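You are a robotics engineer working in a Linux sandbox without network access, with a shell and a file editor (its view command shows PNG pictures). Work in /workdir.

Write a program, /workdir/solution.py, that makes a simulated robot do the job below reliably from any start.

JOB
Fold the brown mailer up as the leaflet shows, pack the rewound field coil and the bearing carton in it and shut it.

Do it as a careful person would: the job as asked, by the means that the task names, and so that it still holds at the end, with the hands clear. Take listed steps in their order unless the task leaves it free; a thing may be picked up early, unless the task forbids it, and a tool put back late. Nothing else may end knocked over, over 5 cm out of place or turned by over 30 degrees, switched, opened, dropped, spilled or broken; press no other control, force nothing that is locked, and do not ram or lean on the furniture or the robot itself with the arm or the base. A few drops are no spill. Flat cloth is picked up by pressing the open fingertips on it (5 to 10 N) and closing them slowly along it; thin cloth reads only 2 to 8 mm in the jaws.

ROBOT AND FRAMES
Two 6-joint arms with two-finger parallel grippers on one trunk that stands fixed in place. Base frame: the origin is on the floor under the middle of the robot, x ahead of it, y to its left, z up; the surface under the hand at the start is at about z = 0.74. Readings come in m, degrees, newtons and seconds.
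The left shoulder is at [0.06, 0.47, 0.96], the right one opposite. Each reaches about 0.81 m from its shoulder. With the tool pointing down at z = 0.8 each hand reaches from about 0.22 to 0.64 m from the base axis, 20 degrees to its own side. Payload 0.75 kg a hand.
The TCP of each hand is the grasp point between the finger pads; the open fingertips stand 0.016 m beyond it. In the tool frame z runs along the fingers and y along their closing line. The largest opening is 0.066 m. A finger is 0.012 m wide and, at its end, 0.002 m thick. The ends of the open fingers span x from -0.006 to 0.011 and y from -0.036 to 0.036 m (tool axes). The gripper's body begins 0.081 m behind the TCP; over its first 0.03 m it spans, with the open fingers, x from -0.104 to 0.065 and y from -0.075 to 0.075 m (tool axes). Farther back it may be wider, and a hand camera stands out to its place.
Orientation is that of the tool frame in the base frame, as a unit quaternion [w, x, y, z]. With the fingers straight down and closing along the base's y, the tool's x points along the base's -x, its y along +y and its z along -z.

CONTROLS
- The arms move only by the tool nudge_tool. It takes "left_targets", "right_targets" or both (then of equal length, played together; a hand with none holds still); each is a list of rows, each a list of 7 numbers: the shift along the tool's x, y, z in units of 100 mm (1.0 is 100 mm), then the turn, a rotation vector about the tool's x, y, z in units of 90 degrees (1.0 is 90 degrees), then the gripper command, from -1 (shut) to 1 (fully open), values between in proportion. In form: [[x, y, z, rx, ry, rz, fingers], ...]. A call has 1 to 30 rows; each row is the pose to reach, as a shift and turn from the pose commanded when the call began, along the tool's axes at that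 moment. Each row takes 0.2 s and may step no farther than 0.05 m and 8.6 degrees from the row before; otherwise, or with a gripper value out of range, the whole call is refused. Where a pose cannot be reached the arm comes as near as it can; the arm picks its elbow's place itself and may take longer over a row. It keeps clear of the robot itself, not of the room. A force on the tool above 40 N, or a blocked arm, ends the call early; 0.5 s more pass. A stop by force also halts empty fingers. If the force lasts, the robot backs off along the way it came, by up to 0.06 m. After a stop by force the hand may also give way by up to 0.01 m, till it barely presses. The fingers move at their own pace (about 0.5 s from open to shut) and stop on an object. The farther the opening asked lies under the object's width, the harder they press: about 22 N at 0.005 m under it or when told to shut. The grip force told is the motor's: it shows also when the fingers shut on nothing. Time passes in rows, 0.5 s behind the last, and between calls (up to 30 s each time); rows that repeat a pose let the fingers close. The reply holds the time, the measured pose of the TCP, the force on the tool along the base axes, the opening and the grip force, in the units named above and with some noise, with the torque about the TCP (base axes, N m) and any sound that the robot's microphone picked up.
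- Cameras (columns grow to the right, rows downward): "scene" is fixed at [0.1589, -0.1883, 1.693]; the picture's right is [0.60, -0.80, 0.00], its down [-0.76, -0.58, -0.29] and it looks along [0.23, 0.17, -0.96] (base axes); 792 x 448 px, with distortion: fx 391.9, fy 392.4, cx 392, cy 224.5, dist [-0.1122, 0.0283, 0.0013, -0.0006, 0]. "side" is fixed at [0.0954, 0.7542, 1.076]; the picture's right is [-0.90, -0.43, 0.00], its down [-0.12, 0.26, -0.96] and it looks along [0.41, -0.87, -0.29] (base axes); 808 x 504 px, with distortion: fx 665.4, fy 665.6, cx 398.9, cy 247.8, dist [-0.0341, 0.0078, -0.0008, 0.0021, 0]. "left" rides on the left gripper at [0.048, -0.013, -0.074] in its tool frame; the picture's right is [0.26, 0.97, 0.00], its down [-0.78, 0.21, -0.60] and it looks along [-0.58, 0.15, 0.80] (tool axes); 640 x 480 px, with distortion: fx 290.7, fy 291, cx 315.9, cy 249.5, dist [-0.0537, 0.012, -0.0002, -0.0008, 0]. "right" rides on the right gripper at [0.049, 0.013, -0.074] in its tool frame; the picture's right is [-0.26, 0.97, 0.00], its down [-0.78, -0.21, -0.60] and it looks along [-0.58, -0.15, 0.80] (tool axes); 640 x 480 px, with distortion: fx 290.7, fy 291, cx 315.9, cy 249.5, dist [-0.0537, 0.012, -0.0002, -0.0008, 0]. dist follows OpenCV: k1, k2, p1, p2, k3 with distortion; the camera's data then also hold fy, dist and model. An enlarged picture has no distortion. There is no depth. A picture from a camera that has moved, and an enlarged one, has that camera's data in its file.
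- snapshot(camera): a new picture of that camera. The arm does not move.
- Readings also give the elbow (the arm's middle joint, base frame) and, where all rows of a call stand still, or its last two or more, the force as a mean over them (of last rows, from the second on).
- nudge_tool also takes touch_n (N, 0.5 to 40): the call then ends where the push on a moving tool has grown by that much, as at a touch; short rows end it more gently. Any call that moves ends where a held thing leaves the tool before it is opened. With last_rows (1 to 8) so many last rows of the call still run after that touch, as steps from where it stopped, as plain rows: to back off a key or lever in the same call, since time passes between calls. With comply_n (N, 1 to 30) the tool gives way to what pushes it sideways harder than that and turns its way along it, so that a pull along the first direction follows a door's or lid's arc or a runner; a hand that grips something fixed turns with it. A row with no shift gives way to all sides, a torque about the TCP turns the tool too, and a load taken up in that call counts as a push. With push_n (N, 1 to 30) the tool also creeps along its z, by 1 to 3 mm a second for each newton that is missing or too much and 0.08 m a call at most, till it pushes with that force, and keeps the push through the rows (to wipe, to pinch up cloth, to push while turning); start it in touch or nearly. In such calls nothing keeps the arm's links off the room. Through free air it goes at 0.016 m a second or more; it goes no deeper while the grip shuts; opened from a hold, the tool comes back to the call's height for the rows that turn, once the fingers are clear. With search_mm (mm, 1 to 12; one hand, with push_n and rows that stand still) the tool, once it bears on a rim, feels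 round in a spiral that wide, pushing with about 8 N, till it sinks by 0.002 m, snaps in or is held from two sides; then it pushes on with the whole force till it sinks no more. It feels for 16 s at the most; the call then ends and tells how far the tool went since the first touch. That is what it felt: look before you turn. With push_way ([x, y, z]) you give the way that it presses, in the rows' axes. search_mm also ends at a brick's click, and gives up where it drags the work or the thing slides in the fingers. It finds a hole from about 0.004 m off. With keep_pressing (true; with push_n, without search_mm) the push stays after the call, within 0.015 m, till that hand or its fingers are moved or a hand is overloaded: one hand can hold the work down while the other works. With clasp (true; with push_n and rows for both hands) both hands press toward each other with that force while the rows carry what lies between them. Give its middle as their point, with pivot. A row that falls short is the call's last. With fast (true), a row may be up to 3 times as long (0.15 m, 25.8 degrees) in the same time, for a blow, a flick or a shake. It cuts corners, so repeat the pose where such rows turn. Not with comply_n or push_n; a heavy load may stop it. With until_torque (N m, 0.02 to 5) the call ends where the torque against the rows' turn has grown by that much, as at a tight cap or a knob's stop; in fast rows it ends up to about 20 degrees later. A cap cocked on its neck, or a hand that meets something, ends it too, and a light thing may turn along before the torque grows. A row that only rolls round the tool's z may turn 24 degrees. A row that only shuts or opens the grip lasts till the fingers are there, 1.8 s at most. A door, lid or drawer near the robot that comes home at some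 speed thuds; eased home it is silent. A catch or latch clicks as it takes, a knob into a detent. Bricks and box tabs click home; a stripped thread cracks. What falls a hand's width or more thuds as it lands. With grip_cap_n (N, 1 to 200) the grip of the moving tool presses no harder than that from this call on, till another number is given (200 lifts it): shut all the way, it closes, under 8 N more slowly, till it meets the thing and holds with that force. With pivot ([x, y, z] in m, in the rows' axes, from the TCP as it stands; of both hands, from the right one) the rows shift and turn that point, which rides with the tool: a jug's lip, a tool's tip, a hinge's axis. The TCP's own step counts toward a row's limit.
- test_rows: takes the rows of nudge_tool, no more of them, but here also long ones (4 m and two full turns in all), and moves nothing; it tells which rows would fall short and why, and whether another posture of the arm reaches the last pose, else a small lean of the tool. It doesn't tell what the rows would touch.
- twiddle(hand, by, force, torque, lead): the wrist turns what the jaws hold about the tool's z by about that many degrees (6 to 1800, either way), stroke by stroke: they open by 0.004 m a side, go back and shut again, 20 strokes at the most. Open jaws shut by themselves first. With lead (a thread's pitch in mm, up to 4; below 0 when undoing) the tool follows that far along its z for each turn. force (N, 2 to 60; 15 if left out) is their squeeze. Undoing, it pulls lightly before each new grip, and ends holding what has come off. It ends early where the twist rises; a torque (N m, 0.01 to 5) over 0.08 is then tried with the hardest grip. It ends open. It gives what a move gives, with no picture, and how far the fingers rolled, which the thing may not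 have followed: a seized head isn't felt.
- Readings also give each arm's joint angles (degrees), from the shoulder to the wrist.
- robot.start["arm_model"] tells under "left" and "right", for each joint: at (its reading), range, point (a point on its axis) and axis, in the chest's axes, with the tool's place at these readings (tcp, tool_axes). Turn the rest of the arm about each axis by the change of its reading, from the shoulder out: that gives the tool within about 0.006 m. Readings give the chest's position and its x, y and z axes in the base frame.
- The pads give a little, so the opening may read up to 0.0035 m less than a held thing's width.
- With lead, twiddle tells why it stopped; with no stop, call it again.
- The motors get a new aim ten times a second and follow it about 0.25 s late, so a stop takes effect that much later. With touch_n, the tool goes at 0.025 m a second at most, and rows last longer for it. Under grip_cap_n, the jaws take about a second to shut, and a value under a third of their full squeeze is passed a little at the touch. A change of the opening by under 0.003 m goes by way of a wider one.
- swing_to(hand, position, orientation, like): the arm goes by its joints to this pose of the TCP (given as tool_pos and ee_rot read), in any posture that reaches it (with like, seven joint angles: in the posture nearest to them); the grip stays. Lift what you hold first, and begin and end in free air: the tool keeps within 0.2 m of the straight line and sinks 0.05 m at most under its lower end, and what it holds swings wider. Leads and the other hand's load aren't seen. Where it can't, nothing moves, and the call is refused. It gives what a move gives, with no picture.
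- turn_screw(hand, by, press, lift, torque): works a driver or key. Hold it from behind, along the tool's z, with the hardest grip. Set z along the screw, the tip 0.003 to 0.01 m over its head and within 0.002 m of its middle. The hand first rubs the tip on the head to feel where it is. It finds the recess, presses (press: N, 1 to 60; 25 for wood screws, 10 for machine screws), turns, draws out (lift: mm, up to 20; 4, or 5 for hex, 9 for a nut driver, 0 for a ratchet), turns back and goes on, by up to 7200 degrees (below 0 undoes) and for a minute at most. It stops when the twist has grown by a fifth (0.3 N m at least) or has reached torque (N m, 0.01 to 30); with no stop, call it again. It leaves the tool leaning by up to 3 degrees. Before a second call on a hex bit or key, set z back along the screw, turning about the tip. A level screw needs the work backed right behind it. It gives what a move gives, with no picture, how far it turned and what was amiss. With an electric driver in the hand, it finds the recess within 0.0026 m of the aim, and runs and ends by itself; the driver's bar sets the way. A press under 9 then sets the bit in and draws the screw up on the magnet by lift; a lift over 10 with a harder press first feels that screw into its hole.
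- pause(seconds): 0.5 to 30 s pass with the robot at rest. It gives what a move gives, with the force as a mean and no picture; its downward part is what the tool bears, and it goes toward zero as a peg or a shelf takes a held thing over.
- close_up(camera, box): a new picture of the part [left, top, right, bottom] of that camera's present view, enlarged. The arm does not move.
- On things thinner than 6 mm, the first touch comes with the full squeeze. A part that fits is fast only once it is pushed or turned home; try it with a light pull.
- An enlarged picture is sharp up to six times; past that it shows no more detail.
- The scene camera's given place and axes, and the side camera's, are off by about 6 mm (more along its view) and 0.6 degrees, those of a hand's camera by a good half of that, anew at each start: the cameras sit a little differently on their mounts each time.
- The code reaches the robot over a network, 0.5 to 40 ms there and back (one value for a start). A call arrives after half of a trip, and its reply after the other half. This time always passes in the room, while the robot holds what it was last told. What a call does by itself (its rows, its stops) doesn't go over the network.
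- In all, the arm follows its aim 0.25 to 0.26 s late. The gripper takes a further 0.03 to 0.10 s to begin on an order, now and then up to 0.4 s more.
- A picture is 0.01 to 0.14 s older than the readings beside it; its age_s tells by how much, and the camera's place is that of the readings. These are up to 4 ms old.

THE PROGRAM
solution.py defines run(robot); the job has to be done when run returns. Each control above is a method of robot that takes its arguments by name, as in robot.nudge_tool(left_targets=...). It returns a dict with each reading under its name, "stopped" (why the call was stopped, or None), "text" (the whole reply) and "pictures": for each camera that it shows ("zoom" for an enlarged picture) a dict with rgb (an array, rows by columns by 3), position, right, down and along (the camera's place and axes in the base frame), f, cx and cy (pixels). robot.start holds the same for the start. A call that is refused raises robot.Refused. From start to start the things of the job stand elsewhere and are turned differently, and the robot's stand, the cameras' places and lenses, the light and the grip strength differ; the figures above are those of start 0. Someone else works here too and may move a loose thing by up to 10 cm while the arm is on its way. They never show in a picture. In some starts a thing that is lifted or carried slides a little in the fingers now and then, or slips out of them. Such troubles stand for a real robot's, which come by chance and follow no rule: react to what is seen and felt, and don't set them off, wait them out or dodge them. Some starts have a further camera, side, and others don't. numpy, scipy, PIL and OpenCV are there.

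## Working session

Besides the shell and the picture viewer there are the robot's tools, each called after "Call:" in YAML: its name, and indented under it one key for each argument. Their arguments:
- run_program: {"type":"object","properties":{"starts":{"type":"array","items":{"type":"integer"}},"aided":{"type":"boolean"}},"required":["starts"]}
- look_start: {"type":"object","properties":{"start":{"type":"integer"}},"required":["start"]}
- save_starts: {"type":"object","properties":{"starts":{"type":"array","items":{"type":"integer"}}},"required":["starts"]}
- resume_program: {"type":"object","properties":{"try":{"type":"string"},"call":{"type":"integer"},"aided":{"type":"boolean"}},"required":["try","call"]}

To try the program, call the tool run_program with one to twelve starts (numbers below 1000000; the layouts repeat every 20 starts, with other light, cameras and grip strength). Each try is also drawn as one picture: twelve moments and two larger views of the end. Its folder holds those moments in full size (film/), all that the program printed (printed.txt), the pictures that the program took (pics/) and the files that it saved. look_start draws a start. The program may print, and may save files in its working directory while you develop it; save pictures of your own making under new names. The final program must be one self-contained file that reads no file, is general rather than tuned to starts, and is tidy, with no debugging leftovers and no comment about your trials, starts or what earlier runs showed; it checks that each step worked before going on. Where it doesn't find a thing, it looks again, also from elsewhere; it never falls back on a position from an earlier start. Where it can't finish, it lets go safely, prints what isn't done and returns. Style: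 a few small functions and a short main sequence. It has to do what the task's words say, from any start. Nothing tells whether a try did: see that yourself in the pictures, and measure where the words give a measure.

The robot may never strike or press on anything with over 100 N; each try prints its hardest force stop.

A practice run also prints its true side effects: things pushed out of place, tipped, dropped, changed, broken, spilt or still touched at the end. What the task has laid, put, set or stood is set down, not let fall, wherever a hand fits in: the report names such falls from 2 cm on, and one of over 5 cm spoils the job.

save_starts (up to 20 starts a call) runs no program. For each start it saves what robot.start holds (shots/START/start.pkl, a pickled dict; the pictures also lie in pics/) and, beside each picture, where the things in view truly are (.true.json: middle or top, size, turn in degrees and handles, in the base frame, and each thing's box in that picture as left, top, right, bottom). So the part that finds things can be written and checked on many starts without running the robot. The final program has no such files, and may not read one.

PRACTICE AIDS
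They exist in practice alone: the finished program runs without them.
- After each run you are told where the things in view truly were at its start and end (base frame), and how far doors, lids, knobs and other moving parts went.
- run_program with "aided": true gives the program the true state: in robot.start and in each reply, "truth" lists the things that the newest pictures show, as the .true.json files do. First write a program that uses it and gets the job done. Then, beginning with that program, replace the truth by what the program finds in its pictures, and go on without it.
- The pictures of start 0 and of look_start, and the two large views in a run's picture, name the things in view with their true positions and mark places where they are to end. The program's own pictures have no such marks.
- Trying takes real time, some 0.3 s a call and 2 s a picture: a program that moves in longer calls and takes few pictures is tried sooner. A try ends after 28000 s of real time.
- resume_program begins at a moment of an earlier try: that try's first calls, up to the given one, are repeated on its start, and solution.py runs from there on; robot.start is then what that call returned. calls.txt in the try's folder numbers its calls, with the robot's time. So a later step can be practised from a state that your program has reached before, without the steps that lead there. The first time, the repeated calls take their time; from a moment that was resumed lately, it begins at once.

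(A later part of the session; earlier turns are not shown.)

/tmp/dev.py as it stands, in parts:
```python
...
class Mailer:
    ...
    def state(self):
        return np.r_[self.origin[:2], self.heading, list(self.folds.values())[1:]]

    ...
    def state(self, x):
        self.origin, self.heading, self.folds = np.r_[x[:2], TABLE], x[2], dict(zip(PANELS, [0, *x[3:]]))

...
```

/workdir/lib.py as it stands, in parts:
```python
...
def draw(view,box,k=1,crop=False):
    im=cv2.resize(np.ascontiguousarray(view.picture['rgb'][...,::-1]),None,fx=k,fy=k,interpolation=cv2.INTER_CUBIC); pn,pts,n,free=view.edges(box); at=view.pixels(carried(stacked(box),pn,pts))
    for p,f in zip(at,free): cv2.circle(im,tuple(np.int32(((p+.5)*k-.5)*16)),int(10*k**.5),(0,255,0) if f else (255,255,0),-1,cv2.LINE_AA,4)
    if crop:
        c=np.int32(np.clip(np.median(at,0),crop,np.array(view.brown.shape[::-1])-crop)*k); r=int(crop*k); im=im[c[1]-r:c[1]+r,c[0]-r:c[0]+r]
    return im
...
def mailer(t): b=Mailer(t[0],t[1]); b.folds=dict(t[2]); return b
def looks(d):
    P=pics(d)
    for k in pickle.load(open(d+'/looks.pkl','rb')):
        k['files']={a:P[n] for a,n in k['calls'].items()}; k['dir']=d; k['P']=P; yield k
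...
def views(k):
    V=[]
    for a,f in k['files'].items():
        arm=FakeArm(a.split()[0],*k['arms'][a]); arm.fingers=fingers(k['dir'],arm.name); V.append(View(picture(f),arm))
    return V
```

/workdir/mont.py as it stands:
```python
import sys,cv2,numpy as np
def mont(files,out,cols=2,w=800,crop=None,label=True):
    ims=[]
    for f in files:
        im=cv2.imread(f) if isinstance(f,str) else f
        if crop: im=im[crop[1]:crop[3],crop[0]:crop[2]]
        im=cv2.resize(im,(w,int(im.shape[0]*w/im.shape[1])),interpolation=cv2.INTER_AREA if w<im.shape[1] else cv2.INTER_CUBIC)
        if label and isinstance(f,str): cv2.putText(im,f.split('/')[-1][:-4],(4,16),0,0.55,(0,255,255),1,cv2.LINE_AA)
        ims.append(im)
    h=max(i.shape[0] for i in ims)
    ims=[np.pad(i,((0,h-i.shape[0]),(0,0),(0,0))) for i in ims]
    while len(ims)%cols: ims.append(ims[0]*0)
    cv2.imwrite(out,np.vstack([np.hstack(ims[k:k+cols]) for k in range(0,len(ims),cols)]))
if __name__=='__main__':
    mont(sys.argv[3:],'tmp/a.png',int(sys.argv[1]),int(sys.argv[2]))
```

Call:
run_program:
  starts: [21,27,30,31,34,37,38,46]
  aided: true

```text
start 21: the program ran to its end; ended at 1195 s after 610 calls; force stops 2, the hardest at 40 N; side effects: none; picture: runs/053_start21/film.png
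truly, at the start (base frame, m): brown mailer middle [0.311, 0.044, 0.741], turned -75.0 degrees; rewound field coil middle [0.356, -0.258, 0.748], turned 170.0 degrees; brown mailer inside top [0.315, 0.045, 0.743], turned -75.0 degrees; bearing carton middle [0.528, -0.261, 0.748], turned -93.0 degrees; brown mailer front wall middle [0.226, 0.022, 0.741], turned to 0.0 degrees (shut 90.0, open 0.0); brown mailer back wall middle [0.396, 0.067, 0.741], turned to -0.0 degrees (shut 90.0, open 0.0); brown mailer left outer wall middle [0.279, 0.165, 0.741], turned to -0.0 degrees (shut 90.0, open 0.0); brown mailer left front ear middle [0.197, 0.133, 0.741], turned to -0.0 degrees (shut 90.0, open 0.0); brown mailer right outer wall middle [0.343, -0.076, 0.741], turned to -0.0 degrees (shut 90.0, open 0.0); brown mailer right front ear middle [0.257, -0.089, 0.741], turned to -0.0 degrees (shut 90.0, open 0.0); brown mailer right inner wall middle [0.361, -0.143, 0.741], turned to 0.0 degrees (shut 90.0, open 0.0); brown mailer left wall top middle [0.27, 0.199, 0.741], turned to 0.0 degrees (shut 90.0, open 0.0); brown mailer left back ear middle [0.365, 0.178, 0.741], turned to 0.0 degrees (shut 90.0, open 0.0); brown mailer right back ear middle [0.424, -0.044, 0.741], turned to 0.0 degrees (shut 90.0, open 0.0); brown mailer right wall top middle [0.352, -0.11, 0.741], turned to 0.0 degrees (shut 90.0, open 0.0); brown mailer left inner wall middle [0.261, 0.232, 0.741], turned to 0.0 degrees (shut 90.0, open 0.0)
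truly, at the end (base frame, m): brown mailer middle [0.348, 0.038, 0.741], turned -89.0 degrees; rewound field coil middle [0.353, 0.074, 0.751], turned 4.0 degrees; brown mailer inside top [0.352, 0.038, 0.743], turned -89.0 degrees; bearing carton middle [0.356, 0.01, 0.751], turned -86.0 degrees; yellow pilot lamp middle [0.37, 0.351, 0.763], turned -90.0 degrees; red link plug middle [0.31, 0.349, 0.762], turned -90.0 degrees; brown mailer left wall top middle [0.347, 0.129, 0.805], turned to 82.1 degrees (shut 90.0, open 0.0); red pilot lamp middle [0.37, 0.395, 0.763], turned -90.0 degrees; blue link plug middle [0.31, 0.395, 0.762], turned -90.0 degrees; brown mailer left outer wall middle [0.347, 0.132, 0.773], turned to 89.6 degrees (shut 90.0, open 0.0); brown mailer left inner wall middle [0.347, 0.125, 0.774], turned to 97.1 degrees (shut 90.0, open 0.0); brown mailer left front ear middle [0.312, 0.128, 0.774], turned to 89.5 degrees (shut 90.0, open 0.0); brown mailer left lid wing middle [0.348, 0.12, 0.779], turned to 91.8 degrees (shut 90.0, open 0.0); brown mailer left back ear middle [0.377, 0.129, 0.771], turned to 89.5 degrees (shut 90.0, open 0.0); lamp block middle [0.34, 0.395, 0.747], turned -90.0 degrees; brown mailer right wall top middle [0.35, -0.052, 0.805], turned to 85.7 degrees (shut 90.0, open 0.0)
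truly, parts that move: brown mailer front wall turns from 90 (shut) to 0 (open) degrees: 0 at the start, 0 to 145.4 on the way, 83.6 at the end; brown mailer back wall turns from 90 (shut) to 0 (open) degrees: -0 at the start, -1.1 to 134.8 on the way, 91.2 at the end; brown mailer left outer wall turns from 90 (shut) to 0 (open) degrees: -0 at the start, -0.1 to 90.7 on the way, 89.6 at the end; brown mailer left front ear turns from 90 (shut) to 0 (open) degrees: -0 at the start, -24.9 to 149.8 on the way, 89.5 at the end; brown mailer right outer wall turns from 90 (shut) to 0 (open) degrees: -0 at the start, -0 to 90.4 on the way, 89.6 at the end; brown mailer right front ear turns from 90 (shut) to 0 (open) degrees: -0 at the start, -24.9 to 150.1 on the way, 89.6 at the end; brown mailer right inner wall turns from 90 (shut) to 0 (open) degrees: 0 at the start, -0.1 to 108.7 on the way, 93.7 at the end; brown mailer left wall top turns from 90 (shut) to 0 (open) degrees: 0 at the start, -0.5 to 99.7 on the way, 82.1 at the end
cal True
STOP 68 front row 2 (left hand): th t 40 N (th []
STOP 104 front row 2 (left hand): th t 40 N (th []
SOUND 343 sideL click, click
SOUND 411 sideR click, click
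last done: lid moves: warm front front front front front front front back back back earsL earsL earsR sideL sideL sideR sideR coil carton crease wingL wingL wingR lid

start 27: the program ran to its end; ended at 1481 s after 754 calls; force stops 2, the hardest at 40 N; side effects: none; picture: runs/053_start27/film.png
truly, at the start (base frame, m): brown mailer middle [0.311, 0.04, 0.741], turned -76.0 degrees; rewound field coil middle [0.549, -0.237, 0.748], turned 142.0 degrees; brown mailer inside top [0.314, 0.041, 0.743], turned -76.0 degrees; bearing carton middle [0.314, -0.246, 0.748], turned 126.0 degrees; brown mailer back wall middle [0.396, 0.061, 0.741], turned to -0.0 degrees (shut 90.0, open 0.0); brown mailer left back ear middle [0.367, 0.173, 0.741], turned to 0.0 degrees (shut 90.0, open 0.0); brown mailer left outer wall middle [0.28, 0.161, 0.741], turned to -0.0 degrees (shut 90.0, open 0.0); brown mailer front wall middle [0.226, 0.019, 0.741], turned to 0.0 degrees (shut 90.0, open 0.0); brown mailer lid middle [0.48, 0.083, 0.741], turned to -0.0 degrees (shut 90.0, open 0.0); brown mailer right back ear middle [0.423, -0.05, 0.741], turned to 0.0 degrees (shut 90.0, open 0.0); brown mailer right outer wall middle [0.341, -0.081, 0.741], turned to -0.0 degrees (shut 90.0, open 0.0); brown mailer left wall top middle [0.272, 0.195, 0.741], turned to 0.0 degrees (shut 90.0, open 0.0); brown mailer left front ear middle [0.199, 0.13, 0.741], turned to -0.0 degrees (shut 90.0, open 0.0); brown mailer left lid wing middle [0.454, 0.185, 0.741], turned to 0.0 degrees (shut 90.0, open 0.0); brown mailer left inner wall middle [0.263, 0.228, 0.741], turned to 0.0 degrees (shut 90.0, open 0.0); brown mailer right wall top middle [0.35, -0.115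, 0.741], turned to 0.0 degrees (shut 90.0, open 0.0)
truly, at the end (base frame, m): brown mailer middle [0.34, 0.04, 0.741], turned -89.0 degrees; rewound field coil middle [0.347, 0.075, 0.751], turned 178.0 degrees; brown mailer inside top [0.344, 0.041, 0.743], turned -89.0 degrees; bearing carton middle [0.35, 0.012, 0.751], turned 1.0 degrees; yellow pilot lamp middle [0.37, 0.351, 0.763], turned -90.0 degrees; red link plug middle [0.31, 0.349, 0.762], turned -90.0 degrees; brown mailer left wall top middle [0.338, 0.131, 0.804], turned to 90.8 degrees (shut 90.0, open 0.0); brown mailer left outer wall middle [0.338, 0.134, 0.773], turned to 89.6 degrees (shut 90.0, open 0.0); red pilot lamp middle [0.37, 0.395, 0.763], turned -90.0 degrees; brown mailer left back ear middle [0.369, 0.131, 0.771], turned to 89.5 degrees (shut 90.0, open 0.0); blue link plug middle [0.31, 0.395, 0.762], turned -90.0 degrees; brown mailer left lid wing middle [0.34, 0.122, 0.779], turned to 90.4 degrees (shut 90.0, open 0.0); brown mailer left inner wall middle [0.338, 0.127, 0.773], turned to 88.6 degrees (shut 90.0, open 0.0); brown mailer left front ear middle [0.304, 0.13, 0.774], turned to 89.5 degrees (shut 90.0, open 0.0); lamp block middle [0.34, 0.395, 0.747], turned -90.0 degrees; brown mailer right wall top middle [0.342, -0.05, 0.804], turned to 92.6 degrees (shut 90.0, open 0.0)
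truly, parts that move: brown mailer back wall turns from 90 (shut) to 0 (open) degrees: -0 at the start, -0.5 to 141.7 on the way, 90.5 at the end; brown mailer left back ear turns from 90 (shut) to 0 (open) degrees: 0 at the start, -22.3 to 149.3 on the way, 89.5 at the end; brown mailer left outer wall turns from 90 (shut) to 0 (open) degrees: -0 at the start, -0 to 90.7 on the way, 89.6 at the end; brown mailer front wall turns from 90 (shut) to 0 (open) degrees: 0 at the start, 0 to 146 on the way, 84.7 at the end; brown mailer lid turns from 90 (shut) to 0 (open) degrees: -0 at the start, -2.7 to 92 on the way, 92 at the end; brown mailer right back ear turns from 90 (shut) to 0 (open) degrees: 0 at the start, -22.3 to 148.1 on the way, 89.5 at the end; brown mailer right outer wall turns from 90 (shut) to 0 (open) degrees: -0 at the start, -0 to 90.4 on the way, 89.6 at the end; brown mailer left wall top turns from 90 (shut) to 0 (open) degrees: 0 at the start, -0.5 to 99.2 on the way, 90.8 at the end
cal True
STOP 80 front row 2 (left hand): th t 40 N (th []
STOP 115 front row 2 (left hand): th t 40 N (th []
SOUND 392 sideL click, click
SOUND 461 sideR click, click
FAIL could not shut the lid
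last done: wingR moves: warm front front front front front front front front front front back back back earsL earsL earsR sideL sideL sideR sideR coil coil carton crease wingL wingR lid lid lid lid lid lid

start 30: the program ran to its end; ended at 1190 s after 587 calls; force stops 0; side effects: none; picture: runs/053_start30/film.png
truly, at the start (base frame, m): brown mailer middle [0.335, 0.07, 0.741], turned -83.0 degrees; rewound field coil middle [0.321, -0.271, 0.748], turned -28.0 degrees; brown mailer inside top [0.339, 0.07, 0.743], turned -83.0 degrees; bearing carton middle [0.548, -0.238, 0.748], turned 106.0 degrees; brown mailer right inner wall middle [0.358, -0.123, 0.741], turned to 0.0 degrees (shut 90.0, open 0.0); brown mailer right wall top middle [0.354, -0.089, 0.741], turned to 0.0 degrees (shut 90.0, open 0.0); brown mailer right outer wall middle [0.35, -0.055, 0.741], turned to -0.0 degrees (shut 90.0, open 0.0); brown mailer right back ear middle [0.435, -0.035, 0.741], turned to 0.0 degrees (shut 90.0, open 0.0); brown mailer front wall middle [0.248, 0.06, 0.741], turned to -0.0 degrees (shut 90.0, open 0.0); brown mailer right front ear middle [0.262, -0.055, 0.741], turned to -0.0 degrees (shut 90.0, open 0.0); brown mailer left front ear middle [0.236, 0.174, 0.741], turned to -0.0 degrees (shut 90.0, open 0.0); brown mailer left outer wall middle [0.321, 0.194, 0.741], turned to -0.0 degrees (shut 90.0, open 0.0); brown mailer right lid wing middle [0.521, -0.015, 0.741], turned to 0.0 degrees (shut 90.0, open 0.0); brown mailer back wall middle [0.423, 0.08, 0.741], turned to -0.0 degrees (shut 90.0, open 0.0); brown mailer left wall top middle [0.317, 0.228, 0.741], turned to 0.0 degrees (shut 90.0, open 0.0); brown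 mailer left back ear middle [0.408, 0.194, 0.741], turned to 0.0 degrees (shut 90.0, open 0.0)
truly, at the end (base frame, m): brown mailer middle [0.346, 0.038, 0.741], turned -88.0 degrees; rewound field coil middle [0.354, 0.073, 0.751], turned -177.0 degrees; brown mailer inside top [0.35, 0.038, 0.743], turned -88.0 degrees; bearing carton middle [0.354, 0.011, 0.751], turned -179.0 degrees; red link plug middle [0.36, 0.349, 0.762], turned -90.0 degrees; brown mailer left wall top middle [0.344, 0.128, 0.805], turned to 80.2 degrees (shut 90.0, open 0.0); yellow pilot lamp middle [0.42, 0.351, 0.763], turned -90.0 degrees; brown mailer left outer wall middle [0.344, 0.131, 0.773], turned to 89.6 degrees (shut 90.0, open 0.0); blue link plug middle [0.36, 0.395, 0.762], turned -90.0 degrees; brown mailer left inner wall middle [0.344, 0.124, 0.775], turned to 99.1 degrees (shut 90.0, open 0.0); brown mailer left back ear middle [0.375, 0.129, 0.771], turned to 89.5 degrees (shut 90.0, open 0.0); brown mailer left lid wing middle [0.345, 0.118, 0.779], turned to 93.4 degrees (shut 90.0, open 0.0); brown mailer left front ear middle [0.309, 0.127, 0.774], turned to 89.6 degrees (shut 90.0, open 0.0); red pilot lamp middle [0.42, 0.395, 0.763], turned -90.0 degrees; lamp block middle [0.39, 0.395, 0.747], turned -90.0 degrees; brown mailer right wall top middle [0.349, -0.053, 0.805], turned to 81.1 degrees (shut 90.0, open 0.0)
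truly, parts that move: brown mailer right inner wall turns from 90 (shut) to 0 (open) degrees: 0 at the start, -0.1 to 108.1 on the way, 98.1 at the end; brown mailer right wall top turns from 90 (shut) to 0 (open) degrees: 0 at the start, 0 to 98 on the way, 81.1 at the end; brown mailer right outer wall turns from 90 (shut) to 0 (open) degrees: -0 at the start, -0 to 90.4 on the way, 89.6 at the end; brown mailer right back ear turns from 90 (shut) to 0 (open) degrees: 0 at the start, -37.3 to 148.2 on the way, 89.5 at the end; brown mailer front wall turns from 90 (shut) to 0 (open) degrees: -0 at the start, -0 to 145.4 on the way, 83.2 at the end; brown mailer right front ear turns from 90 (shut) to 0 (open) degrees: -0 at the start, -24.8 to 148.9 on the way, 89.7 at the end; brown mailer left front ear turns from 90 (shut) to 0 (open) degrees: -0 at the start, -24.8 to 148.8 on the way, 89.6 at the end; brown mailer left outer wall turns from 90 (shut) to 0 (open) degrees: -0 at the start, -0 to 90.4 on the way, 89.6 at the end
cal True
SOUND 318 sideL click, click
SOUND 385 sideR click, click
last done: lid moves: warm front front front front front front back back back earsL earsL earsR sideL sideL sideR sideR coil carton crease wingL wingL wingR lid

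start 31: the program ran to its end; ended at 1184 s after 570 calls; force stops 0; side effects: none; picture: runs/053_start31/film.png
truly, at the start (base frame, m): brown mailer middle [0.326, 0.068, 0.741], turned -72.0 degrees; rewound field coil middle [0.378, -0.264, 0.748], turned 74.0 degrees; brown mailer inside top [0.33, 0.069, 0.743], turned -72.0 degrees; bearing carton middle [0.498, -0.265, 0.748], turned -146.0 degrees; brown mailer back wall middle [0.41, 0.095, 0.741], turned to -0.0 degrees (shut 90.0, open 0.0); brown mailer left outer wall middle [0.288, 0.187, 0.741], turned to -0.0 degrees (shut 90.0, open 0.0); brown mailer left back ear middle [0.374, 0.204, 0.741], turned to 0.0 degrees (shut 90.0, open 0.0); brown mailer right inner wall middle [0.385, -0.117, 0.741], turned to 0.0 degrees (shut 90.0, open 0.0); brown mailer front wall middle [0.243, 0.041, 0.741], turned to 0.0 degrees (shut 90.0, open 0.0); brown mailer left wall top middle [0.277, 0.22, 0.741], turned to 0.0 degrees (shut 90.0, open 0.0); brown mailer left front ear middle [0.209, 0.151, 0.741], turned to -0.0 degrees (shut 90.0, open 0.0); brown mailer right wall top middle [0.375, -0.084, 0.741], turned to 0.0 degrees (shut 90.0, open 0.0); brown mailer lid middle [0.492, 0.121, 0.741], turned to -0.0 degrees (shut 90.0, open 0.0); brown mailer left inner wall middle [0.267, 0.253, 0.741], turned to 0.0 degrees (shut 90.0, open 0.0); brown mailer right outer wall middle [0.364, -0.051, 0.741], turned to -0.0 degrees (shut 90.0, open 0.0); brown mailer right back ear middle [0.444, -0.015, 0.741], turned to 0.0 degrees (shut 90.0, open 0.0)
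truly, at the end (base frame, m): brown mailer middle [0.357, 0.041, 0.741], turned -87.0 degrees; rewound field coil middle [0.365, 0.078, 0.751], turned 2.0 degrees; brown mailer inside top [0.361, 0.041, 0.743], turned -87.0 degrees; bearing carton middle [0.364, 0.013, 0.751], turned -86.0 degrees; yellow pilot lamp middle [0.37, 0.351, 0.763], turned -90.0 degrees; red link plug middle [0.31, 0.349, 0.762], turned -90.0 degrees; brown mailer left wall top middle [0.352, 0.131, 0.805], turned to 82.3 degrees (shut 90.0, open 0.0); red pilot lamp middle [0.37, 0.395, 0.763], turned -90.0 degrees; brown mailer left outer wall middle [0.352, 0.134, 0.773], turned to 89.6 degrees (shut 90.0, open 0.0); blue link plug middle [0.31, 0.395, 0.762], turned -90.0 degrees; brown mailer left inner wall middle [0.352, 0.127, 0.774], turned to 97.0 degrees (shut 90.0, open 0.0); brown mailer left lid wing middle [0.354, 0.122, 0.779], turned to 91.4 degrees (shut 90.0, open 0.0); brown mailer left back ear middle [0.383, 0.132, 0.771], turned to 89.5 degrees (shut 90.0, open 0.0); brown mailer left front ear middle [0.317, 0.129, 0.774], turned to 89.6 degrees (shut 90.0, open 0.0); lamp block middle [0.34, 0.395, 0.747], turned -90.0 degrees; brown mailer right wall top middle [0.362, -0.049, 0.805], turned to 82.0 degrees (shut 90.0, open 0.0)
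truly, parts that move: brown mailer back wall turns from 90 (shut) to 0 (open) degrees: -0 at the start, -0.3 to 135.2 on the way, 91.1 at the end; brown mailer left outer wall turns from 90 (shut) to 0 (open) degrees: -0 at the start, -0 to 90.6 on the way, 89.6 at the end; brown mailer left back ear turns from 90 (shut) to 0 (open) degrees: 0 at the start, -29.6 to 149.9 on the way, 89.5 at the end; brown mailer right inner wall turns from 90 (shut) to 0 (open) degrees: 0 at the start, 0 to 107.4 on the way, 97.3 at the end; brown mailer front wall turns from 90 (shut) to 0 (open) degrees: 0 at the start, 0 to 146 on the way, 83.4 at the end; brown mailer left wall top turns from 90 (shut) to 0 (open) degrees: 0 at the start, -0.3 to 99.3 on the way, 82.3 at the end; brown mailer left front ear turns from 90 (shut) to 0 (open) degrees: -0 at the start, -26.6 to 150 on the way, 89.6 at the end; brown mailer right wall top turns from 90 (shut) to 0 (open) degrees: 0 at the start, 0 to 98.6 on the way, 82 at the end
cal True
SOUND 316 sideL click, click
SOUND 384 sideR click, click
last done: lid moves: warm front front front front front front back back back earsL earsL earsR sideL sideL sideR sideR coil carton crease wingL wingR lid

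start 34: the program ran to its end; ended at 1188 s after 588 calls; force stops 1, the hardest at 40 N; side effects: none; picture: runs/053_start34/film.png
truly, at the start (base frame, m): brown mailer middle [0.341, 0.061, 0.741], turned -69.0 degrees; rewound field coil middle [0.521, -0.225, 0.748], turned -3.0 degrees; brown mailer inside top [0.345, 0.062, 0.743], turned -69.0 degrees; bearing carton middle [0.347, -0.245, 0.748], turned -27.0 degrees; brown mailer right inner wall middle [0.411, -0.12, 0.741], turned to 0.0 degrees (shut 90.0, open 0.0); brown mailer right wall top middle [0.399, -0.088, 0.741], turned to 0.0 degrees (shut 90.0, open 0.0); brown mailer left outer wall middle [0.295, 0.177, 0.741], turned to -0.0 degrees (shut 90.0, open 0.0); brown mailer right front ear middle [0.302, -0.078, 0.741], turned to -0.0 degrees (shut 90.0, open 0.0); brown mailer right outer wall middle [0.386, -0.056, 0.741], turned to -0.0 degrees (shut 90.0, open 0.0); brown mailer left back ear middle [0.38, 0.199, 0.741], turned to 0.0 degrees (shut 90.0, open 0.0); brown mailer back wall middle [0.423, 0.093, 0.741], turned to -0.0 degrees (shut 90.0, open 0.0); brown mailer left wall top middle [0.283, 0.21, 0.741], turned to 0.0 degrees (shut 90.0, open 0.0); brown mailer left front ear middle [0.218, 0.136, 0.741], turned to -0.0 degrees (shut 90.0, open 0.0); brown mailer front wall middle [0.259, 0.029, 0.741], turned to 0.0 degrees (shut 90.0, open 0.0); brown mailer left inner wall middle [0.27, 0.242, 0.741], turned to 0.0 degrees (shut 90.0, open 0.0); brown mailer left lid wing middle [0.465, 0.222, 0.741], turned to 0.0 degrees (shut 90.0, open 0.0)
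truly, at the end (base frame, m): brown mailer middle [0.346, 0.042, 0.741], turned -83.0 degrees; rewound field coil middle [0.35, 0.075, 0.751], turned 9.0 degrees; brown mailer inside top [0.35, 0.042, 0.743], turned -83.0 degrees; bearing carton middle [0.356, 0.011, 0.751], turned -83.0 degrees; yellow pilot lamp middle [0.37, 0.351, 0.763], turned -90.0 degrees; red link plug middle [0.31, 0.349, 0.762], turned -90.0 degrees; brown mailer left wall top middle [0.336, 0.131, 0.805], turned to 83.9 degrees (shut 90.0, open 0.0); red pilot lamp middle [0.37, 0.395, 0.763], turned -90.0 degrees; blue link plug middle [0.31, 0.395, 0.762], turned -90.0 degrees; brown mailer left outer wall middle [0.335, 0.134, 0.773], turned to 89.6 degrees (shut 90.0, open 0.0); brown mailer left back ear middle [0.367, 0.135, 0.771], turned to 89.5 degrees (shut 90.0, open 0.0); brown mailer left inner wall middle [0.336, 0.127, 0.774], turned to 95.4 degrees (shut 90.0, open 0.0); brown mailer left lid wing middle [0.339, 0.121, 0.779], turned to 94.3 degrees (shut 90.0, open 0.0); brown mailer left front ear middle [0.301, 0.127, 0.774], turned to 89.7 degrees (shut 90.0, open 0.0); lamp block middle [0.34, 0.395, 0.747], turned -90.0 degrees; brown mailer right wall top middle [0.357, -0.048, 0.805], turned to 84.3 degrees (shut 90.0, open 0.0)
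truly, parts that move: brown mailer right inner wall turns from 90 (shut) to 0 (open) degrees: 0 at the start, -0.1 to 110.3 on the way, 95 at the end; brown mailer right wall top turns from 90 (shut) to 0 (open) degrees: 0 at the start, 0 to 98.6 on the way, 84.3 at the end; brown mailer left outer wall turns from 90 (shut) to 0 (open) degrees: -0 at the start, -0.1 to 90.5 on the way, 89.6 at the end; brown mailer right front ear turns from 90 (shut) to 0 (open) degrees: -0 at the start, -24 to 148.6 on the way, 89.8 at the end; brown mailer right outer wall turns from 90 (shut) to 0 (open) degrees: -0 at the start, -0 to 90.4 on the way, 89.6 at the end; brown mailer left back ear turns from 90 (shut) to 0 (open) degrees: 0 at the start, -27.8 to 150.4 on the way, 89.5 at the end; brown mailer back wall turns from 90 (shut) to 0 (open) degrees: -0 at the start, -0.6 to 142.1 on the way, 90.6 at the end; brown mailer left wall top turns from 90 (shut) to 0 (open) degrees: 0 at the start, -0.5 to 99.5 on the way, 83.9 at the end
cal True
STOP 81 front row 2 (left hand): th t 40 N (th []
SOUND 321 sideL click, click
SOUND 405 sideR click, click
last done: lid moves: warm front front front front front front back back back earsL earsL earsR sideL sideL sideR sideR sideR coil carton crease wingL wingR lid

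start 37: the program ran to its end; ended at 1366 s after 678 calls; force stops 1, the hardest at 40 N; side effects: none; picture: runs/053_start37/film.png
truly, at the start (base frame, m): brown mailer middle [0.341, 0.041, 0.741], turned -99.0 degrees; rewound field coil middle [0.321, -0.257, 0.748], turned 3.0 degrees; brown mailer inside top [0.345, 0.04, 0.743], turned -99.0 degrees; bearing carton middle [0.431, -0.251, 0.748], turned 37.0 degrees; brown mailer left outer wall middle [0.359, 0.164, 0.741], turned to -0.0 degrees (shut 90.0, open 0.0); brown mailer left front ear middle [0.272, 0.167, 0.741], turned to -0.0 degrees (shut 90.0, open 0.0); brown mailer left wall top middle [0.364, 0.199, 0.741], turned to 0.0 degrees (shut 90.0, open 0.0); brown mailer front wall middle [0.254, 0.054, 0.741], turned to 0.0 degrees (shut 90.0, open 0.0); brown mailer left back ear middle [0.443, 0.142, 0.741], turned to 0.0 degrees (shut 90.0, open 0.0); brown mailer back wall middle [0.428, 0.028, 0.741], turned to -0.0 degrees (shut 90.0, open 0.0); brown mailer left inner wall middle [0.369, 0.233, 0.741], turned to 0.0 degrees (shut 90.0, open 0.0); brown mailer right inner wall middle [0.312, -0.151, 0.741], turned to 0.0 degrees (shut 90.0, open 0.0); brown mailer right outer wall middle [0.322, -0.083, 0.741], turned to -0.0 degrees (shut 90.0, open 0.0); brown mailer left lid wing middle [0.529, 0.119, 0.741], turned to 0.0 degrees (shut 90.0, open 0.0); brown mailer right front ear middle [0.238, -0.06, 0.741], turned to -0.0 degrees (shut 90.0, open 0.0); brown mailer right wall top middle [0.317, -0.117, 0.741], turned to 0.0 degrees (shut 90.0, open 0.0)
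truly, at the end (base frame, m): brown mailer middle [0.348, 0.025, 0.741], turned -87.0 degrees; rewound field coil middle [0.353, 0.063, 0.751], turned -178.0 degrees; brown mailer inside top [0.352, 0.025, 0.743], turned -87.0 degrees; bearing carton middle [0.36, -0.004, 0.751], turned -87.0 degrees; yellow pilot lamp middle [0.37, 0.351, 0.763], turned -90.0 degrees; red link plug middle [0.31, 0.349, 0.762], turned -90.0 degrees; brown mailer left wall top middle [0.344, 0.115, 0.805], turned to 86.5 degrees (shut 90.0, open 0.0); red pilot lamp middle [0.37, 0.395, 0.763], turned -90.0 degrees; blue link plug middle [0.31, 0.395, 0.762], turned -90.0 degrees; brown mailer right wall top middle [0.353, -0.066, 0.804], turned to 91.5 degrees (shut 90.0, open 0.0); brown mailer left outer wall middle [0.344, 0.118, 0.773], turned to 89.6 degrees (shut 90.0, open 0.0); lamp block middle [0.34, 0.395, 0.747], turned -90.0 degrees; brown mailer left back ear middle [0.375, 0.116, 0.771], turned to 89.5 degrees (shut 90.0, open 0.0); brown mailer left inner wall middle [0.344, 0.111, 0.774], turned to 92.8 degrees (shut 90.0, open 0.0); brown mailer left lid wing middle [0.345, 0.107, 0.779], turned to 89.5 degrees (shut 90.0, open 0.0); brown mailer right outer wall middle [0.353, -0.069, 0.773], turned to 89.6 degrees (shut 90.0, open 0.0)
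truly, parts that move: brown mailer left outer wall turns from 90 (shut) to 0 (open) degrees: -0 at the start, -0 to 90.8 on the way, 89.6 at the end; brown mailer left front ear turns from 90 (shut) to 0 (open) degrees: -0 at the start, -27.9 to 150.6 on the way, 89.5 at the end; brown mailer left wall top turns from 90 (shut) to 0 (open) degrees: 0 at the start, -0.3 to 99.6 on the way, 86.5 at the end; brown mailer front wall turns from 90 (shut) to 0 (open) degrees: 0 at the start, 0 to 146.7 on the way, 84.5 at the end; brown mailer left back ear turns from 90 (shut) to 0 (open) degrees: 0 at the start, -28.2 to 145.7 on the way, 89.5 at the end; brown mailer back wall turns from 90 (shut) to 0 (open) degrees: -0 at the start, -0 to 134.6 on the way, 91 at the end; brown mailer left inner wall turns from 90 (shut) to 0 (open) degrees: 0 at the start, 0 to 111.4 on the way, 92.8 at the end; brown mailer right inner wall turns from 90 (shut) to 0 (open) degrees: 0 at the start, -0.1 to 110.2 on the way, 87.8 at the end
cal True
STOP 69 front row 2 (left hand): th t 40 N (th []
SOUND 321 sideL click, click
SOUND 393 sideR click, click
FAIL could not shut the lid
last done: wingR moves: warm front front front front front back back back earsL earsL earsR sideL sideL sideR sideR coil carton crease wingL wingR lid lid lid lid lid lid

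start 38: the program ran to its end; ended at 1165 s after 582 calls; force stops 1, the hardest at 40 N; side effects: none; picture: runs/053_start38/film.png
truly, at the start (base frame, m): brown mailer middle [0.321, 0.079, 0.741], turned -106.0 degrees; rewound field coil middle [0.536, -0.235, 0.748], turned 105.0 degrees; brown mailer inside top [0.325, 0.078, 0.743], turned -106.0 degrees; bearing carton middle [0.399, -0.268, 0.748], turned -93.0 degrees; brown mailer back wall middle [0.406, 0.055, 0.741], turned to -0.0 degrees (shut 90.0, open 0.0); brown mailer front wall middle [0.237, 0.104, 0.741], turned to 0.0 degrees (shut 90.0, open 0.0); brown mailer left outer wall middle [0.356, 0.199, 0.741], turned to -0.0 degrees (shut 90.0, open 0.0); brown mailer right inner wall middle [0.267, -0.107, 0.741], turned to 0.0 degrees (shut 90.0, open 0.0); brown mailer left back ear middle [0.437, 0.165, 0.741], turned to 0.0 degrees (shut 90.0, open 0.0); brown mailer right back ear middle [0.373, -0.055, 0.741], turned to 0.0 degrees (shut 90.0, open 0.0); brown mailer right outer wall middle [0.287, -0.041, 0.741], turned to -0.0 degrees (shut 90.0, open 0.0); brown mailer right wall top middle [0.277, -0.074, 0.741], turned to 0.0 degrees (shut 90.0, open 0.0); brown mailer left front ear middle [0.27, 0.214, 0.741], turned to -0.0 degrees (shut 90.0, open 0.0); brown mailer right lid wing middle [0.46, -0.071, 0.741], turned to 0.0 degrees (shut 90.0, open 0.0); brown mailer left wall top middle [0.366, 0.233, 0.741], turned to 0.0 degrees (shut 90.0, open 0.0); brown mailer right front ear middle [0.206, -0.007, 0.741], turned to -0.0 degrees (shut 90.0, open 0.0)
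truly, at the end (base frame, m): brown mailer middle [0.352, 0.039, 0.741], turned -86.0 degrees; rewound field coil middle [0.361, 0.073, 0.751], turned -175.0 degrees; brown mailer inside top [0.355, 0.039, 0.743], turned -86.0 degrees; bearing carton middle [0.364, 0.013, 0.751], turned -177.0 degrees; yellow pilot lamp middle [0.37, 0.351, 0.763], turned -90.0 degrees; red link plug middle [0.31, 0.349, 0.762], turned -90.0 degrees; brown mailer left wall top middle [0.345, 0.129, 0.805], turned to 88.0 degrees (shut 90.0, open 0.0); red pilot lamp middle [0.37, 0.395, 0.763], turned -90.0 degrees; blue link plug middle [0.31, 0.395, 0.762], turned -90.0 degrees; brown mailer left outer wall middle [0.345, 0.132, 0.773], turned to 89.6 degrees (shut 90.0, open 0.0); lamp block middle [0.34, 0.395, 0.747], turned -90.0 degrees; brown mailer left back ear middle [0.376, 0.131, 0.771], turned to 89.5 degrees (shut 90.0, open 0.0); brown mailer left inner wall middle [0.345, 0.125, 0.774], turned to 91.3 degrees (shut 90.0, open 0.0); brown mailer left lid wing middle [0.347, 0.12, 0.779], turned to 90.4 degrees (shut 90.0, open 0.0); brown mailer right wall top middle [0.358, -0.051, 0.805], turned to 82.3 degrees (shut 90.0, open 0.0); brown mailer left front ear middle [0.31, 0.126, 0.774], turned to 89.6 degrees (shut 90.0, open 0.0)
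truly, parts that move: brown mailer back wall turns from 90 (shut) to 0 (open) degrees: -0 at the start, -0.8 to 134.5 on the way, 91 at the end; brown mailer front wall turns from 90 (shut) to 0 (open) degrees: 0 at the start, 0 to 144.8 on the way, 83.8 at the end; brown mailer left outer wall turns from 90 (shut) to 0 (open) degrees: -0 at the start, -0 to 90.4 on the way, 89.6 at the end; brown mailer right inner wall turns from 90 (shut) to 0 (open) degrees: 0 at the start, -0.1 to 111.4 on the way, 97 at the end; brown mailer left back ear turns from 90 (shut) to 0 (open) degrees: 0 at the start, -34 to 148.6 on the way, 89.5 at the end; brown mailer right back ear turns from 90 (shut) to 0 (open) degrees: 0 at the start, -34 to 149.7 on the way, 89.5 at the end; brown mailer right outer wall turns from 90 (shut) to 0 (open) degrees: -0 at the start, -0 to 90.4 on the way, 89.6 at the end; brown mailer right wall top turns from 90 (shut) to 0 (open) degrees: 0 at the start, 0 to 94.5 on the way, 82.3 at the end
cal True
STOP 56 front row 2 (left hand): th t 40 N (th []
SOUND 329 sideL click, click
SOUND 398 sideR click, click
last done: lid moves: warm front front front front front front back back back earsL earsL earsR sideL sideL sideR sideR coil carton crease wingL wingR lid

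start 46: the program ran to its end; ended at 1156 s after 558 calls; force stops 0; side effects: none; picture: runs/053_start46/film.png
truly, at the start (base frame, m): brown mailer middle [0.332, 0.026, 0.741], turned -101.0 degrees; rewound field coil middle [0.389, -0.285, 0.748], turned -169.0 degrees; brown mailer inside top [0.336, 0.025, 0.743], turned -101.0 degrees; bearing carton middle [0.453, -0.202, 0.748], turned 5.0 degrees; brown mailer back wall middle [0.418, 0.009, 0.741], turned to -0.0 degrees (shut 90.0, open 0.0); brown mailer left outer wall middle [0.356, 0.149, 0.741], turned to -0.0 degrees (shut 90.0, open 0.0); brown mailer front wall middle [0.246, 0.043, 0.741], turned to 0.0 degrees (shut 90.0, open 0.0); brown mailer left back ear middle [0.439, 0.122, 0.741], turned to 0.0 degrees (shut 90.0, open 0.0); brown mailer left front ear middle [0.269, 0.156, 0.741], turned to -0.0 degrees (shut 90.0, open 0.0); brown mailer left wall top middle [0.363, 0.183, 0.741], turned to 0.0 degrees (shut 90.0, open 0.0); brown mailer right lid wing middle [0.483, -0.111, 0.741], turned to 0.0 degrees (shut 90.0, open 0.0); brown mailer right outer wall middle [0.308, -0.097, 0.741], turned to -0.0 degrees (shut 90.0, open 0.0); brown mailer left inner wall middle [0.369, 0.216, 0.741], turned to 0.0 degrees (shut 90.0, open 0.0); brown mailer right back ear middle [0.394, -0.104, 0.741], turned to 0.0 degrees (shut 90.0, open 0.0); brown mailer lid middle [0.503, -0.008, 0.741], turned to -0.0 degrees (shut 90.0, open 0.0); brown mailer right front ear middle [0.224, -0.07, 0.741], turned to -0.0 degrees (shut 90.0, open 0.0)
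truly, at the end (base frame, m): brown mailer middle [0.343, 0.04, 0.741], turned -84.0 degrees; rewound field coil middle [0.35, 0.078, 0.751], turned 4.0 degrees; brown mailer inside top [0.347, 0.041, 0.743], turned -84.0 degrees; bearing carton middle [0.355, 0.011, 0.751], turned 5.0 degrees; yellow pilot lamp middle [0.32, 0.351, 0.763], turned -90.0 degrees; brown mailer left wall top middle [0.334, 0.13, 0.805], turned to 83.7 degrees (shut 90.0, open 0.0); red link plug middle [0.26, 0.349, 0.762], turned -90.0 degrees; red pilot lamp middle [0.32, 0.395, 0.763], turned -90.0 degrees; brown mailer left outer wall middle [0.334, 0.133, 0.773], turned to 89.6 degrees (shut 90.0, open 0.0); brown mailer left back ear middle [0.365, 0.133, 0.771], turned to 89.5 degrees (shut 90.0, open 0.0); brown mailer left inner wall middle [0.335, 0.126, 0.774], turned to 95.6 degrees (shut 90.0, open 0.0); brown mailer left lid wing middle [0.336, 0.118, 0.779], turned to 101.2 degrees (shut 90.0, open 0.0); brown mailer left front ear middle [0.299, 0.126, 0.774], turned to 89.5 degrees (shut 90.0, open 0.0); blue link plug middle [0.26, 0.395, 0.762], turned -90.0 degrees; lamp block middle [0.29, 0.395, 0.747], turned -90.0 degrees; brown mailer right wall top middle [0.352, -0.049, 0.805], turned to 83.1 degrees (shut 90.0, open 0.0)
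truly, parts that move: brown mailer back wall turns from 90 (shut) to 0 (open) degrees: -0 at the start, -0 to 135 on the way, 91.2 at the end; brown mailer left outer wall turns from 90 (shut) to 0 (open) degrees: -0 at the start, -0 to 91.1 on the way, 89.6 at the end; brown mailer front wall turns from 90 (shut) to 0 (open) degrees: 0 at the start, 0 to 145.8 on the way, 83.5 at the end; brown mailer left back ear turns from 90 (shut) to 0 (open) degrees: 0 at the start, -29.5 to 148.7 on the way, 89.5 at the end; brown mailer left front ear turns from 90 (shut) to 0 (open) degrees: -0 at the start, -25.9 to 149 on the way, 89.5 at the end; brown mailer left wall top turns from 90 (shut) to 0 (open) degrees: 0 at the start, -0.6 to 99.7 on the way, 83.7 at the end; brown mailer right lid wing turns from 90 (shut) to 0 (open) degrees: 0 at the start, 0 to 172 on the way, 103.1 at the end; brown mailer right outer wall turns from 90 (shut) to 0 (open) degrees: -0 at the start, -0.1 to 90.4 on the way, 89.6 at the end
cal True
SOUND 292 sideL click, click
SOUND 360 sideR click, click
last done: lid moves: warm front front front front back back back earsL earsL earsR sideL sideL sideR sideR coil coil carton crease wingL wingR lid
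```

```bash
cd /workdir; for s in 27 37; do echo "--- $s"; grep -E "^(--|##)" runs/053_start$s/lines.txt | grep -v "watch" | sed -n '/crease/,$p' | sed 's/lfe=90 lbe=90 //; s/lo=90 lt=90 li=90 rfe=90 rbe=90 //; s/ro=90 rt=90 ri=90 //' | cut -c1-230; done; grep -h "watch" runs/053_*/lines.txt | awk '{print $3}' | sort -n | head -12 | tr '\n' ' '; grep -H "^##" runs/053_*/lines.txt | cut -c10-140
```

```text
--- 27
-- look 576 crease (346,44,-2) F=87 B=88 T=55 lo=90 lt=85 li=92 rfe=90 rbe=90 rw=4 ro=89 rt=86 ri=91 m[0.85 0.88 0.86 0.83] ERR lt-6 rt-7 coil[358  76] rton[357  19]
-- look 605 wingL (347,44,-1) F=87 B=90 T=54 lw=93 lo=90 lt=85 li=91 rfe=90 rbe=90 rw=4 ro=89 rt=87 ri=91 m[0.88 0.86 0.91 0.84] ERR lt-6 coil[358  77] rton[356  20]
-- look 635 wingR (347,46,-2) F=86 B=90 T=55 lfe=89 lbe=90 lw=94 lo=90 lt=87 li=91 rfe=90 rbe=90 rw=107 ro=89 rt=87 ri=91 m[0.89 0.88 0.92 0.87] ERR  coil[357  78] rton[356  21]
-- look 670 lid (343,44,1) F=86 B=90 L=82 T=87 lw=92 lo=90 lt=89 li=90 rfe=90 rbe=90 rw=92 ro=89 rt=89 ri=90 m[0.7  0.71 0.89 0.89] ERR L-9 rw-12 coil[357  78] rton[356  21]
-- look 687 lid (343,44,1) F=86 B=90 L=82 T=88 lw=92 lo=90 lt=89 li=90 rfe=90 rbe=90 rw=92 ro=89 rt=89 ri=90 m[0.61 0.68 0.89 0.89] ERR L-10 rw-11 coil[357  78] rton[356  21]
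-- look 703 lid (343,43,1) F=86 B=90 L=84 T=86 lw=92 lo=90 lt=89 li=90 rfe=90 rbe=90 rw=92 ro=89 rt=89 ri=90 m[0.7  0.72 0.88 0.89] ERR L-8 rw-12 coil[357  78] rton[356  21]
-- look 720 lid (344,43,1) F=86 B=90 L=82 T=87 lw=92 lo=90 lt=89 li=90 rfe=90 rbe=90 rw=92 ro=89 rt=89 ri=90 m[0.67 0.7  0.88 0.88] ERR L-10 rw-11 coil[357  78] rton[356  21]
-- look 737 lid (344,43,1) F=86 B=90 L=84 T=86 lw=92 lo=90 lt=89 li=90 rfe=90 rbe=90 rw=92 ro=89 rt=89 ri=90 m[0.67 0.73 0.87 0.89] ERR L-8 rw-11 coil[357  78] rton[356  21]
-- look 754 lid (344,43,1) F=86 B=90 L=83 T=87 lw=92 lo=90 lt=89 li=90 rfe=90 rbe=90 rw=92 ro=89 rt=89 ri=90 m[0.66 0.69 0.88 0.89] ERR L-9 rw-11 coil[357  78] rton[356  21]
--- 37
-- look 490 crease (344,32,0) F=87 B=88 T=55 lfe=89 lbe=90 lo=91 lt=85 li=92 rfe=88 rbe=90 ro=90 rt=85 ri=91 m[0.84 0.92 0.88 0.85] ERR rt-7 coil[352  69] rton[354   5]
-- look 519 wingL (345,30,0) F=87 B=89 T=55 lw=93 lo=90 lt=85 li=92 rfe=88 rbe=90 ro=90 rt=86 ri=91 m[0.83 0.9  0.9  0.88] ERR  coil[353  67] rton[355   3]
-- look 550 wingR (345,31,1) F=86 B=89 T=56 lfe=89 lbe=90 lw=93 lo=91 lt=86 li=91 rfe=89 rbe=90 rw=106 ro=90 rt=87 ri=91 m[0.86 0.9  0.88 0.88] ERR  coil[353  67] rton[356   3]
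-- look 591 lid (342,29,3) F=86 B=91 L=84 T=86 lw=92 lo=90 lt=89 li=90 rfe=90 rbe=90 rw=92 ro=90 rt=89 ri=90 m[0.63 0.75 0.88 0.88] ERR L-7 rw-12 coil[353  67] rton[356   3]
-- look 611 lid (342,29,3) F=86 B=91 L=81 T=88 lw=92 rw=92 ro=90 rt=89 ri=90 m[0.62 0.68 0.88 0.89] ERR L-10 rw-12 coil[353  67] rton[356   3]
-- look 628 lid (343,29,3) F=86 B=91 L=82 T=88 lw=92 rw=92 ro=90 rt=89 ri=90 m[0.61 0.67 0.9  0.89] ERR L-9 rw-11 coil[353  67] rton[356   3]
-- look 645 lid (343,28,3) F=86 B=91 L=81 T=88 lw=92 lo=91 lt=89 li=90 rfe=90 rbe=90 rw=92 ro=90 rt=89 ri=90 m[0.64 0.65 0.87 0.89] ERR L-10 rw-11 coil[353  67] rton[356   3]
-- look 662 lid (344,27,3) F=86 B=91 L=82 T=88 lw=92 lo=91 lt=90 li=90 rfe=90 rbe=90 rw=92 ro=90 rt=89 ri=90 m[0.62 0.66 0.9  0.89] ERR L-10 rw-11 coil[353  67] rton[356   3]
-- look 678 lid (344,26,3) F=86 B=91 L=85 T=88 lw=92 lo=90 lt=89 li=90 rfe=90 rbe=90 rw=92 ro=90 rt=89 ri=90 m[0.63 0.75 0.87 0.88] ERR L-7 rw-11 coil[353  67] rton[356   3]
0.63 0.63 0.65 0.65 0.66 0.67 0.67 0.68 0.68 0.68 0.68 0.69 start21/lines.txt:## raise_front: stopped in row 2 (left hand): the force on the tool passed its limit a
start21/lines.txt:## raise_front: stopped in row 2 (left hand): the force on the tool passed its limit a
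start27/lines.txt:## raise_front: stopped in row 2 (left hand): the force on the tool passed its limit a
start27/lines.txt:## raise_front: stopped in row 2 (left hand): the force on the tool passed its limit a
start34/lines.txt:## raise_front: stopped in row 2 (left hand): the force on the tool passed its limit a
start37/lines.txt:## raise_front: stopped in row 2 (left hand): the force on the tool passed its limit a
start38/lines.txt:## raise_front: stopped in row 2 (left hand): the force on the tool passed its limit a
```

```bash
cd /workdir && export OMP_NUM_THREADS=1 OPENBLAS_NUM_THREADS=1; cat tmp/show.py; cat lib.py | head -70; for s in 21 30 31 34 38 46; do grep -E "^-- look .* lid " runs/053_start$s/lines.txt | sed 's/lfe=.*m\[/m[/' | cut -c1-150; done
```

```text
import sys; sys.path.insert(0,'.')
from lib import *
ims=[]
for a in sys.argv[1:]:
    d,n=a.split(':'); k=[k for k in looks(glob.glob('runs/'+d)[0]) if max(k['calls'].values())==int(n)][0]; V=views(k); b=mailer(k['before']); b.expected=k['expected']; fitted(V,b); print('rough',b.rough.round(),'\nfinal',b.state.round(),'\ntrue ',mailer(k['true']).state.round())
    for v in V:
        im=draw(v,b); c=cv2.resize(v.card,None,fx=2,fy=2); im[c>0]=im[c>0]*[.5,.7,1]; im[c==0]=im[c==0]*[1,.6,.6]; ims.append(im)
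mont(ims,'tmp/a.png',4,470)
import glob,pickle,os,sys,numpy as np
src=''.join(open(f).read() for f in sorted(glob.glob('/workdir/src/*.py'))); open('/tmp/dev.py','w').write(src)
exec(compile(src,'/tmp/dev.py','exec'))
np.set_printoptions(precision=2,suppress=True,linewidth=190)
def draw(view,box,k=1,crop=False):
    im=cv2.resize(np.ascontiguousarray(view.picture['rgb'][...,::-1]),None,fx=k,fy=k,interpolation=cv2.INTER_CUBIC); pn,pts,n,free=view.edges(box); at=view.pixels(carried(stacked(box),pn,pts))
    for p,f in zip(at,free): cv2.circle(im,tuple(np.int32(((p+.5)*k-.5)*16)),int(10*k**.5),(0,255,0) if f else (255,255,0),-1,cv2.LINE_AA,4)
    if crop:
        c=np.int32(np.clip(np.median(at,0),crop,np.array(view.brown.shape[::-1])-crop)*k); r=int(crop*k); im=im[c[1]-r:c[1]+r,c[0]-r:c[0]+r]
    return im
import json,cv2
from mont import mont
def pics(d):
    L=pickle.load(open(d+'/log.pkl','rb')); F=[f for f in sorted(glob.glob(d+'/pics/*.png'),key=lambda f:int(os.path.basename(f).split('_')[0])) if not os.path.basename(f).startswith('000')]
    S=[n for n,c,kw,r in L if c in('snapshot','close_up')]; return dict(zip(S,F[len(F)-len(S):]))
def picture(f): return dict(json.load(open(f[:-3]+'json')),rgb=cv2.imread(f)[...,::-1].copy())
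class FakeArm(Arm):
    def __init__(s,name,errors,q): s.name,s.side,s.errors,s.q,s.fingers=name,1 if name=='left' else -1,errors,q,0
def mailer(t): b=Mailer(t[0],t[1]); b.folds=dict(t[2]); return b
def looks(d):
    P=pics(d)
    for k in pickle.load(open(d+'/looks.pkl','rb')):
        k['files']={a:P[n] for a,n in k['calls'].items()}; k['dir']=d; k['P']=P; yield k
import functools
@functools.cache
def fingers(d,name):
    F=[f for f in pics(d).values() if f.endswith(name+'.png')][:8]; a=FakeArm(name,np.zeros(17),np.zeros(6))
    return np.float32(np.mean([View(picture(f),a).dark for f in F],0)>.45)
def views(k):
    V=[]
    for a,f in k['files'].items():
        arm=FakeArm(a.split()[0],*k['arms'][a]); arm.fingers=fingers(k['dir'],arm.name); V.append(View(picture(f),arm))
    return V
-- look 610 lid (351,38,1) F=85 B=91 L=86 T=91 m[0.83 0.83 0.91 0.93] ERR lt+7 li-7 rw-11 coil[360  74] rton[361  12]
-- look 587 lid (351,40,2) F=84 B=91 L=86 T=89 m[0.87 0.85 0.9  0.94] ERR lt+7 li-8 rw-11 rt+7 ri-8 coil[360  76] rton[360  12]
-- look 570 lid (358,40,3) F=84 B=91 L=85 T=90 m[0.8  0.85 0.84 0.95] ERR li-7 rw-11 ri-7 coil[367  74] rton[362  14]
-- look 588 lid (351,39,7) F=84 B=91 L=87 T=88 m[0.85 0.83 0.94 0.92] ERR rw-11 coil[366  79] rton[366  18]
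-- look 582 lid (354,34,3) F=85 B=91 L=86 T=88 m[0.84 0.88 0.92 0.94] ERR rw-11 ri-6 coil[370  68] rton[368   6]
-- look 558 lid (349,38,6) F=85 B=91 L=86 T=91 m[0.78 0.84 0.88 0.93] ERR lw-9 rw-11 coil[360  74] rton[362  12]
```

```bash
cd /workdir && export OMP_NUM_THREADS=1 OPENBLAS_NUM_THREADS=1; cat > tmp/lidv.py <<'E'
import sys; sys.path.insert(0,'.')
from lib import *
ims=[]
for a in sys.argv[1:]:
    d,n=a.split(':'); k=[k for k in looks(glob.glob('runs/'+d)[0]) if max(k['calls'].values())==int(n)][0]; V=views(k); t=mailer(k['true']); b=mailer(k['before']); b.state=k['got']
    print(t.state.round(1)[:8], b.state.round(1)[:8])
    for box in (t,b):
        for v in V[:3]: ims.append(draw(v,box,2,crop=130))
mont(ims,'tmp/a.png',3,500)
E
python3 tmp/lidv.py 053_start37:611
```

```text
Traceback (most recent call last):
  File "/workdir/tmp/lidv.py", line 5, in <module>
    d,n=a.split(':'); k=[k for k in looks(glob.glob('runs/'+d)[0]) if max(k['calls'].values())==int(n)][0]; V=views(k); t=mailer(k['true']); b=mailer(k['before']); b.state=k['got']
                        ~~~~~~~~~~~~~~~~~~~~~~~~~~~~~~~~~~~~~~~~~~~~~~~~~~~~~~~~~~~~~~~~~~~~~~~~~~~~~~~^^^
IndexError: list index out of range
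```

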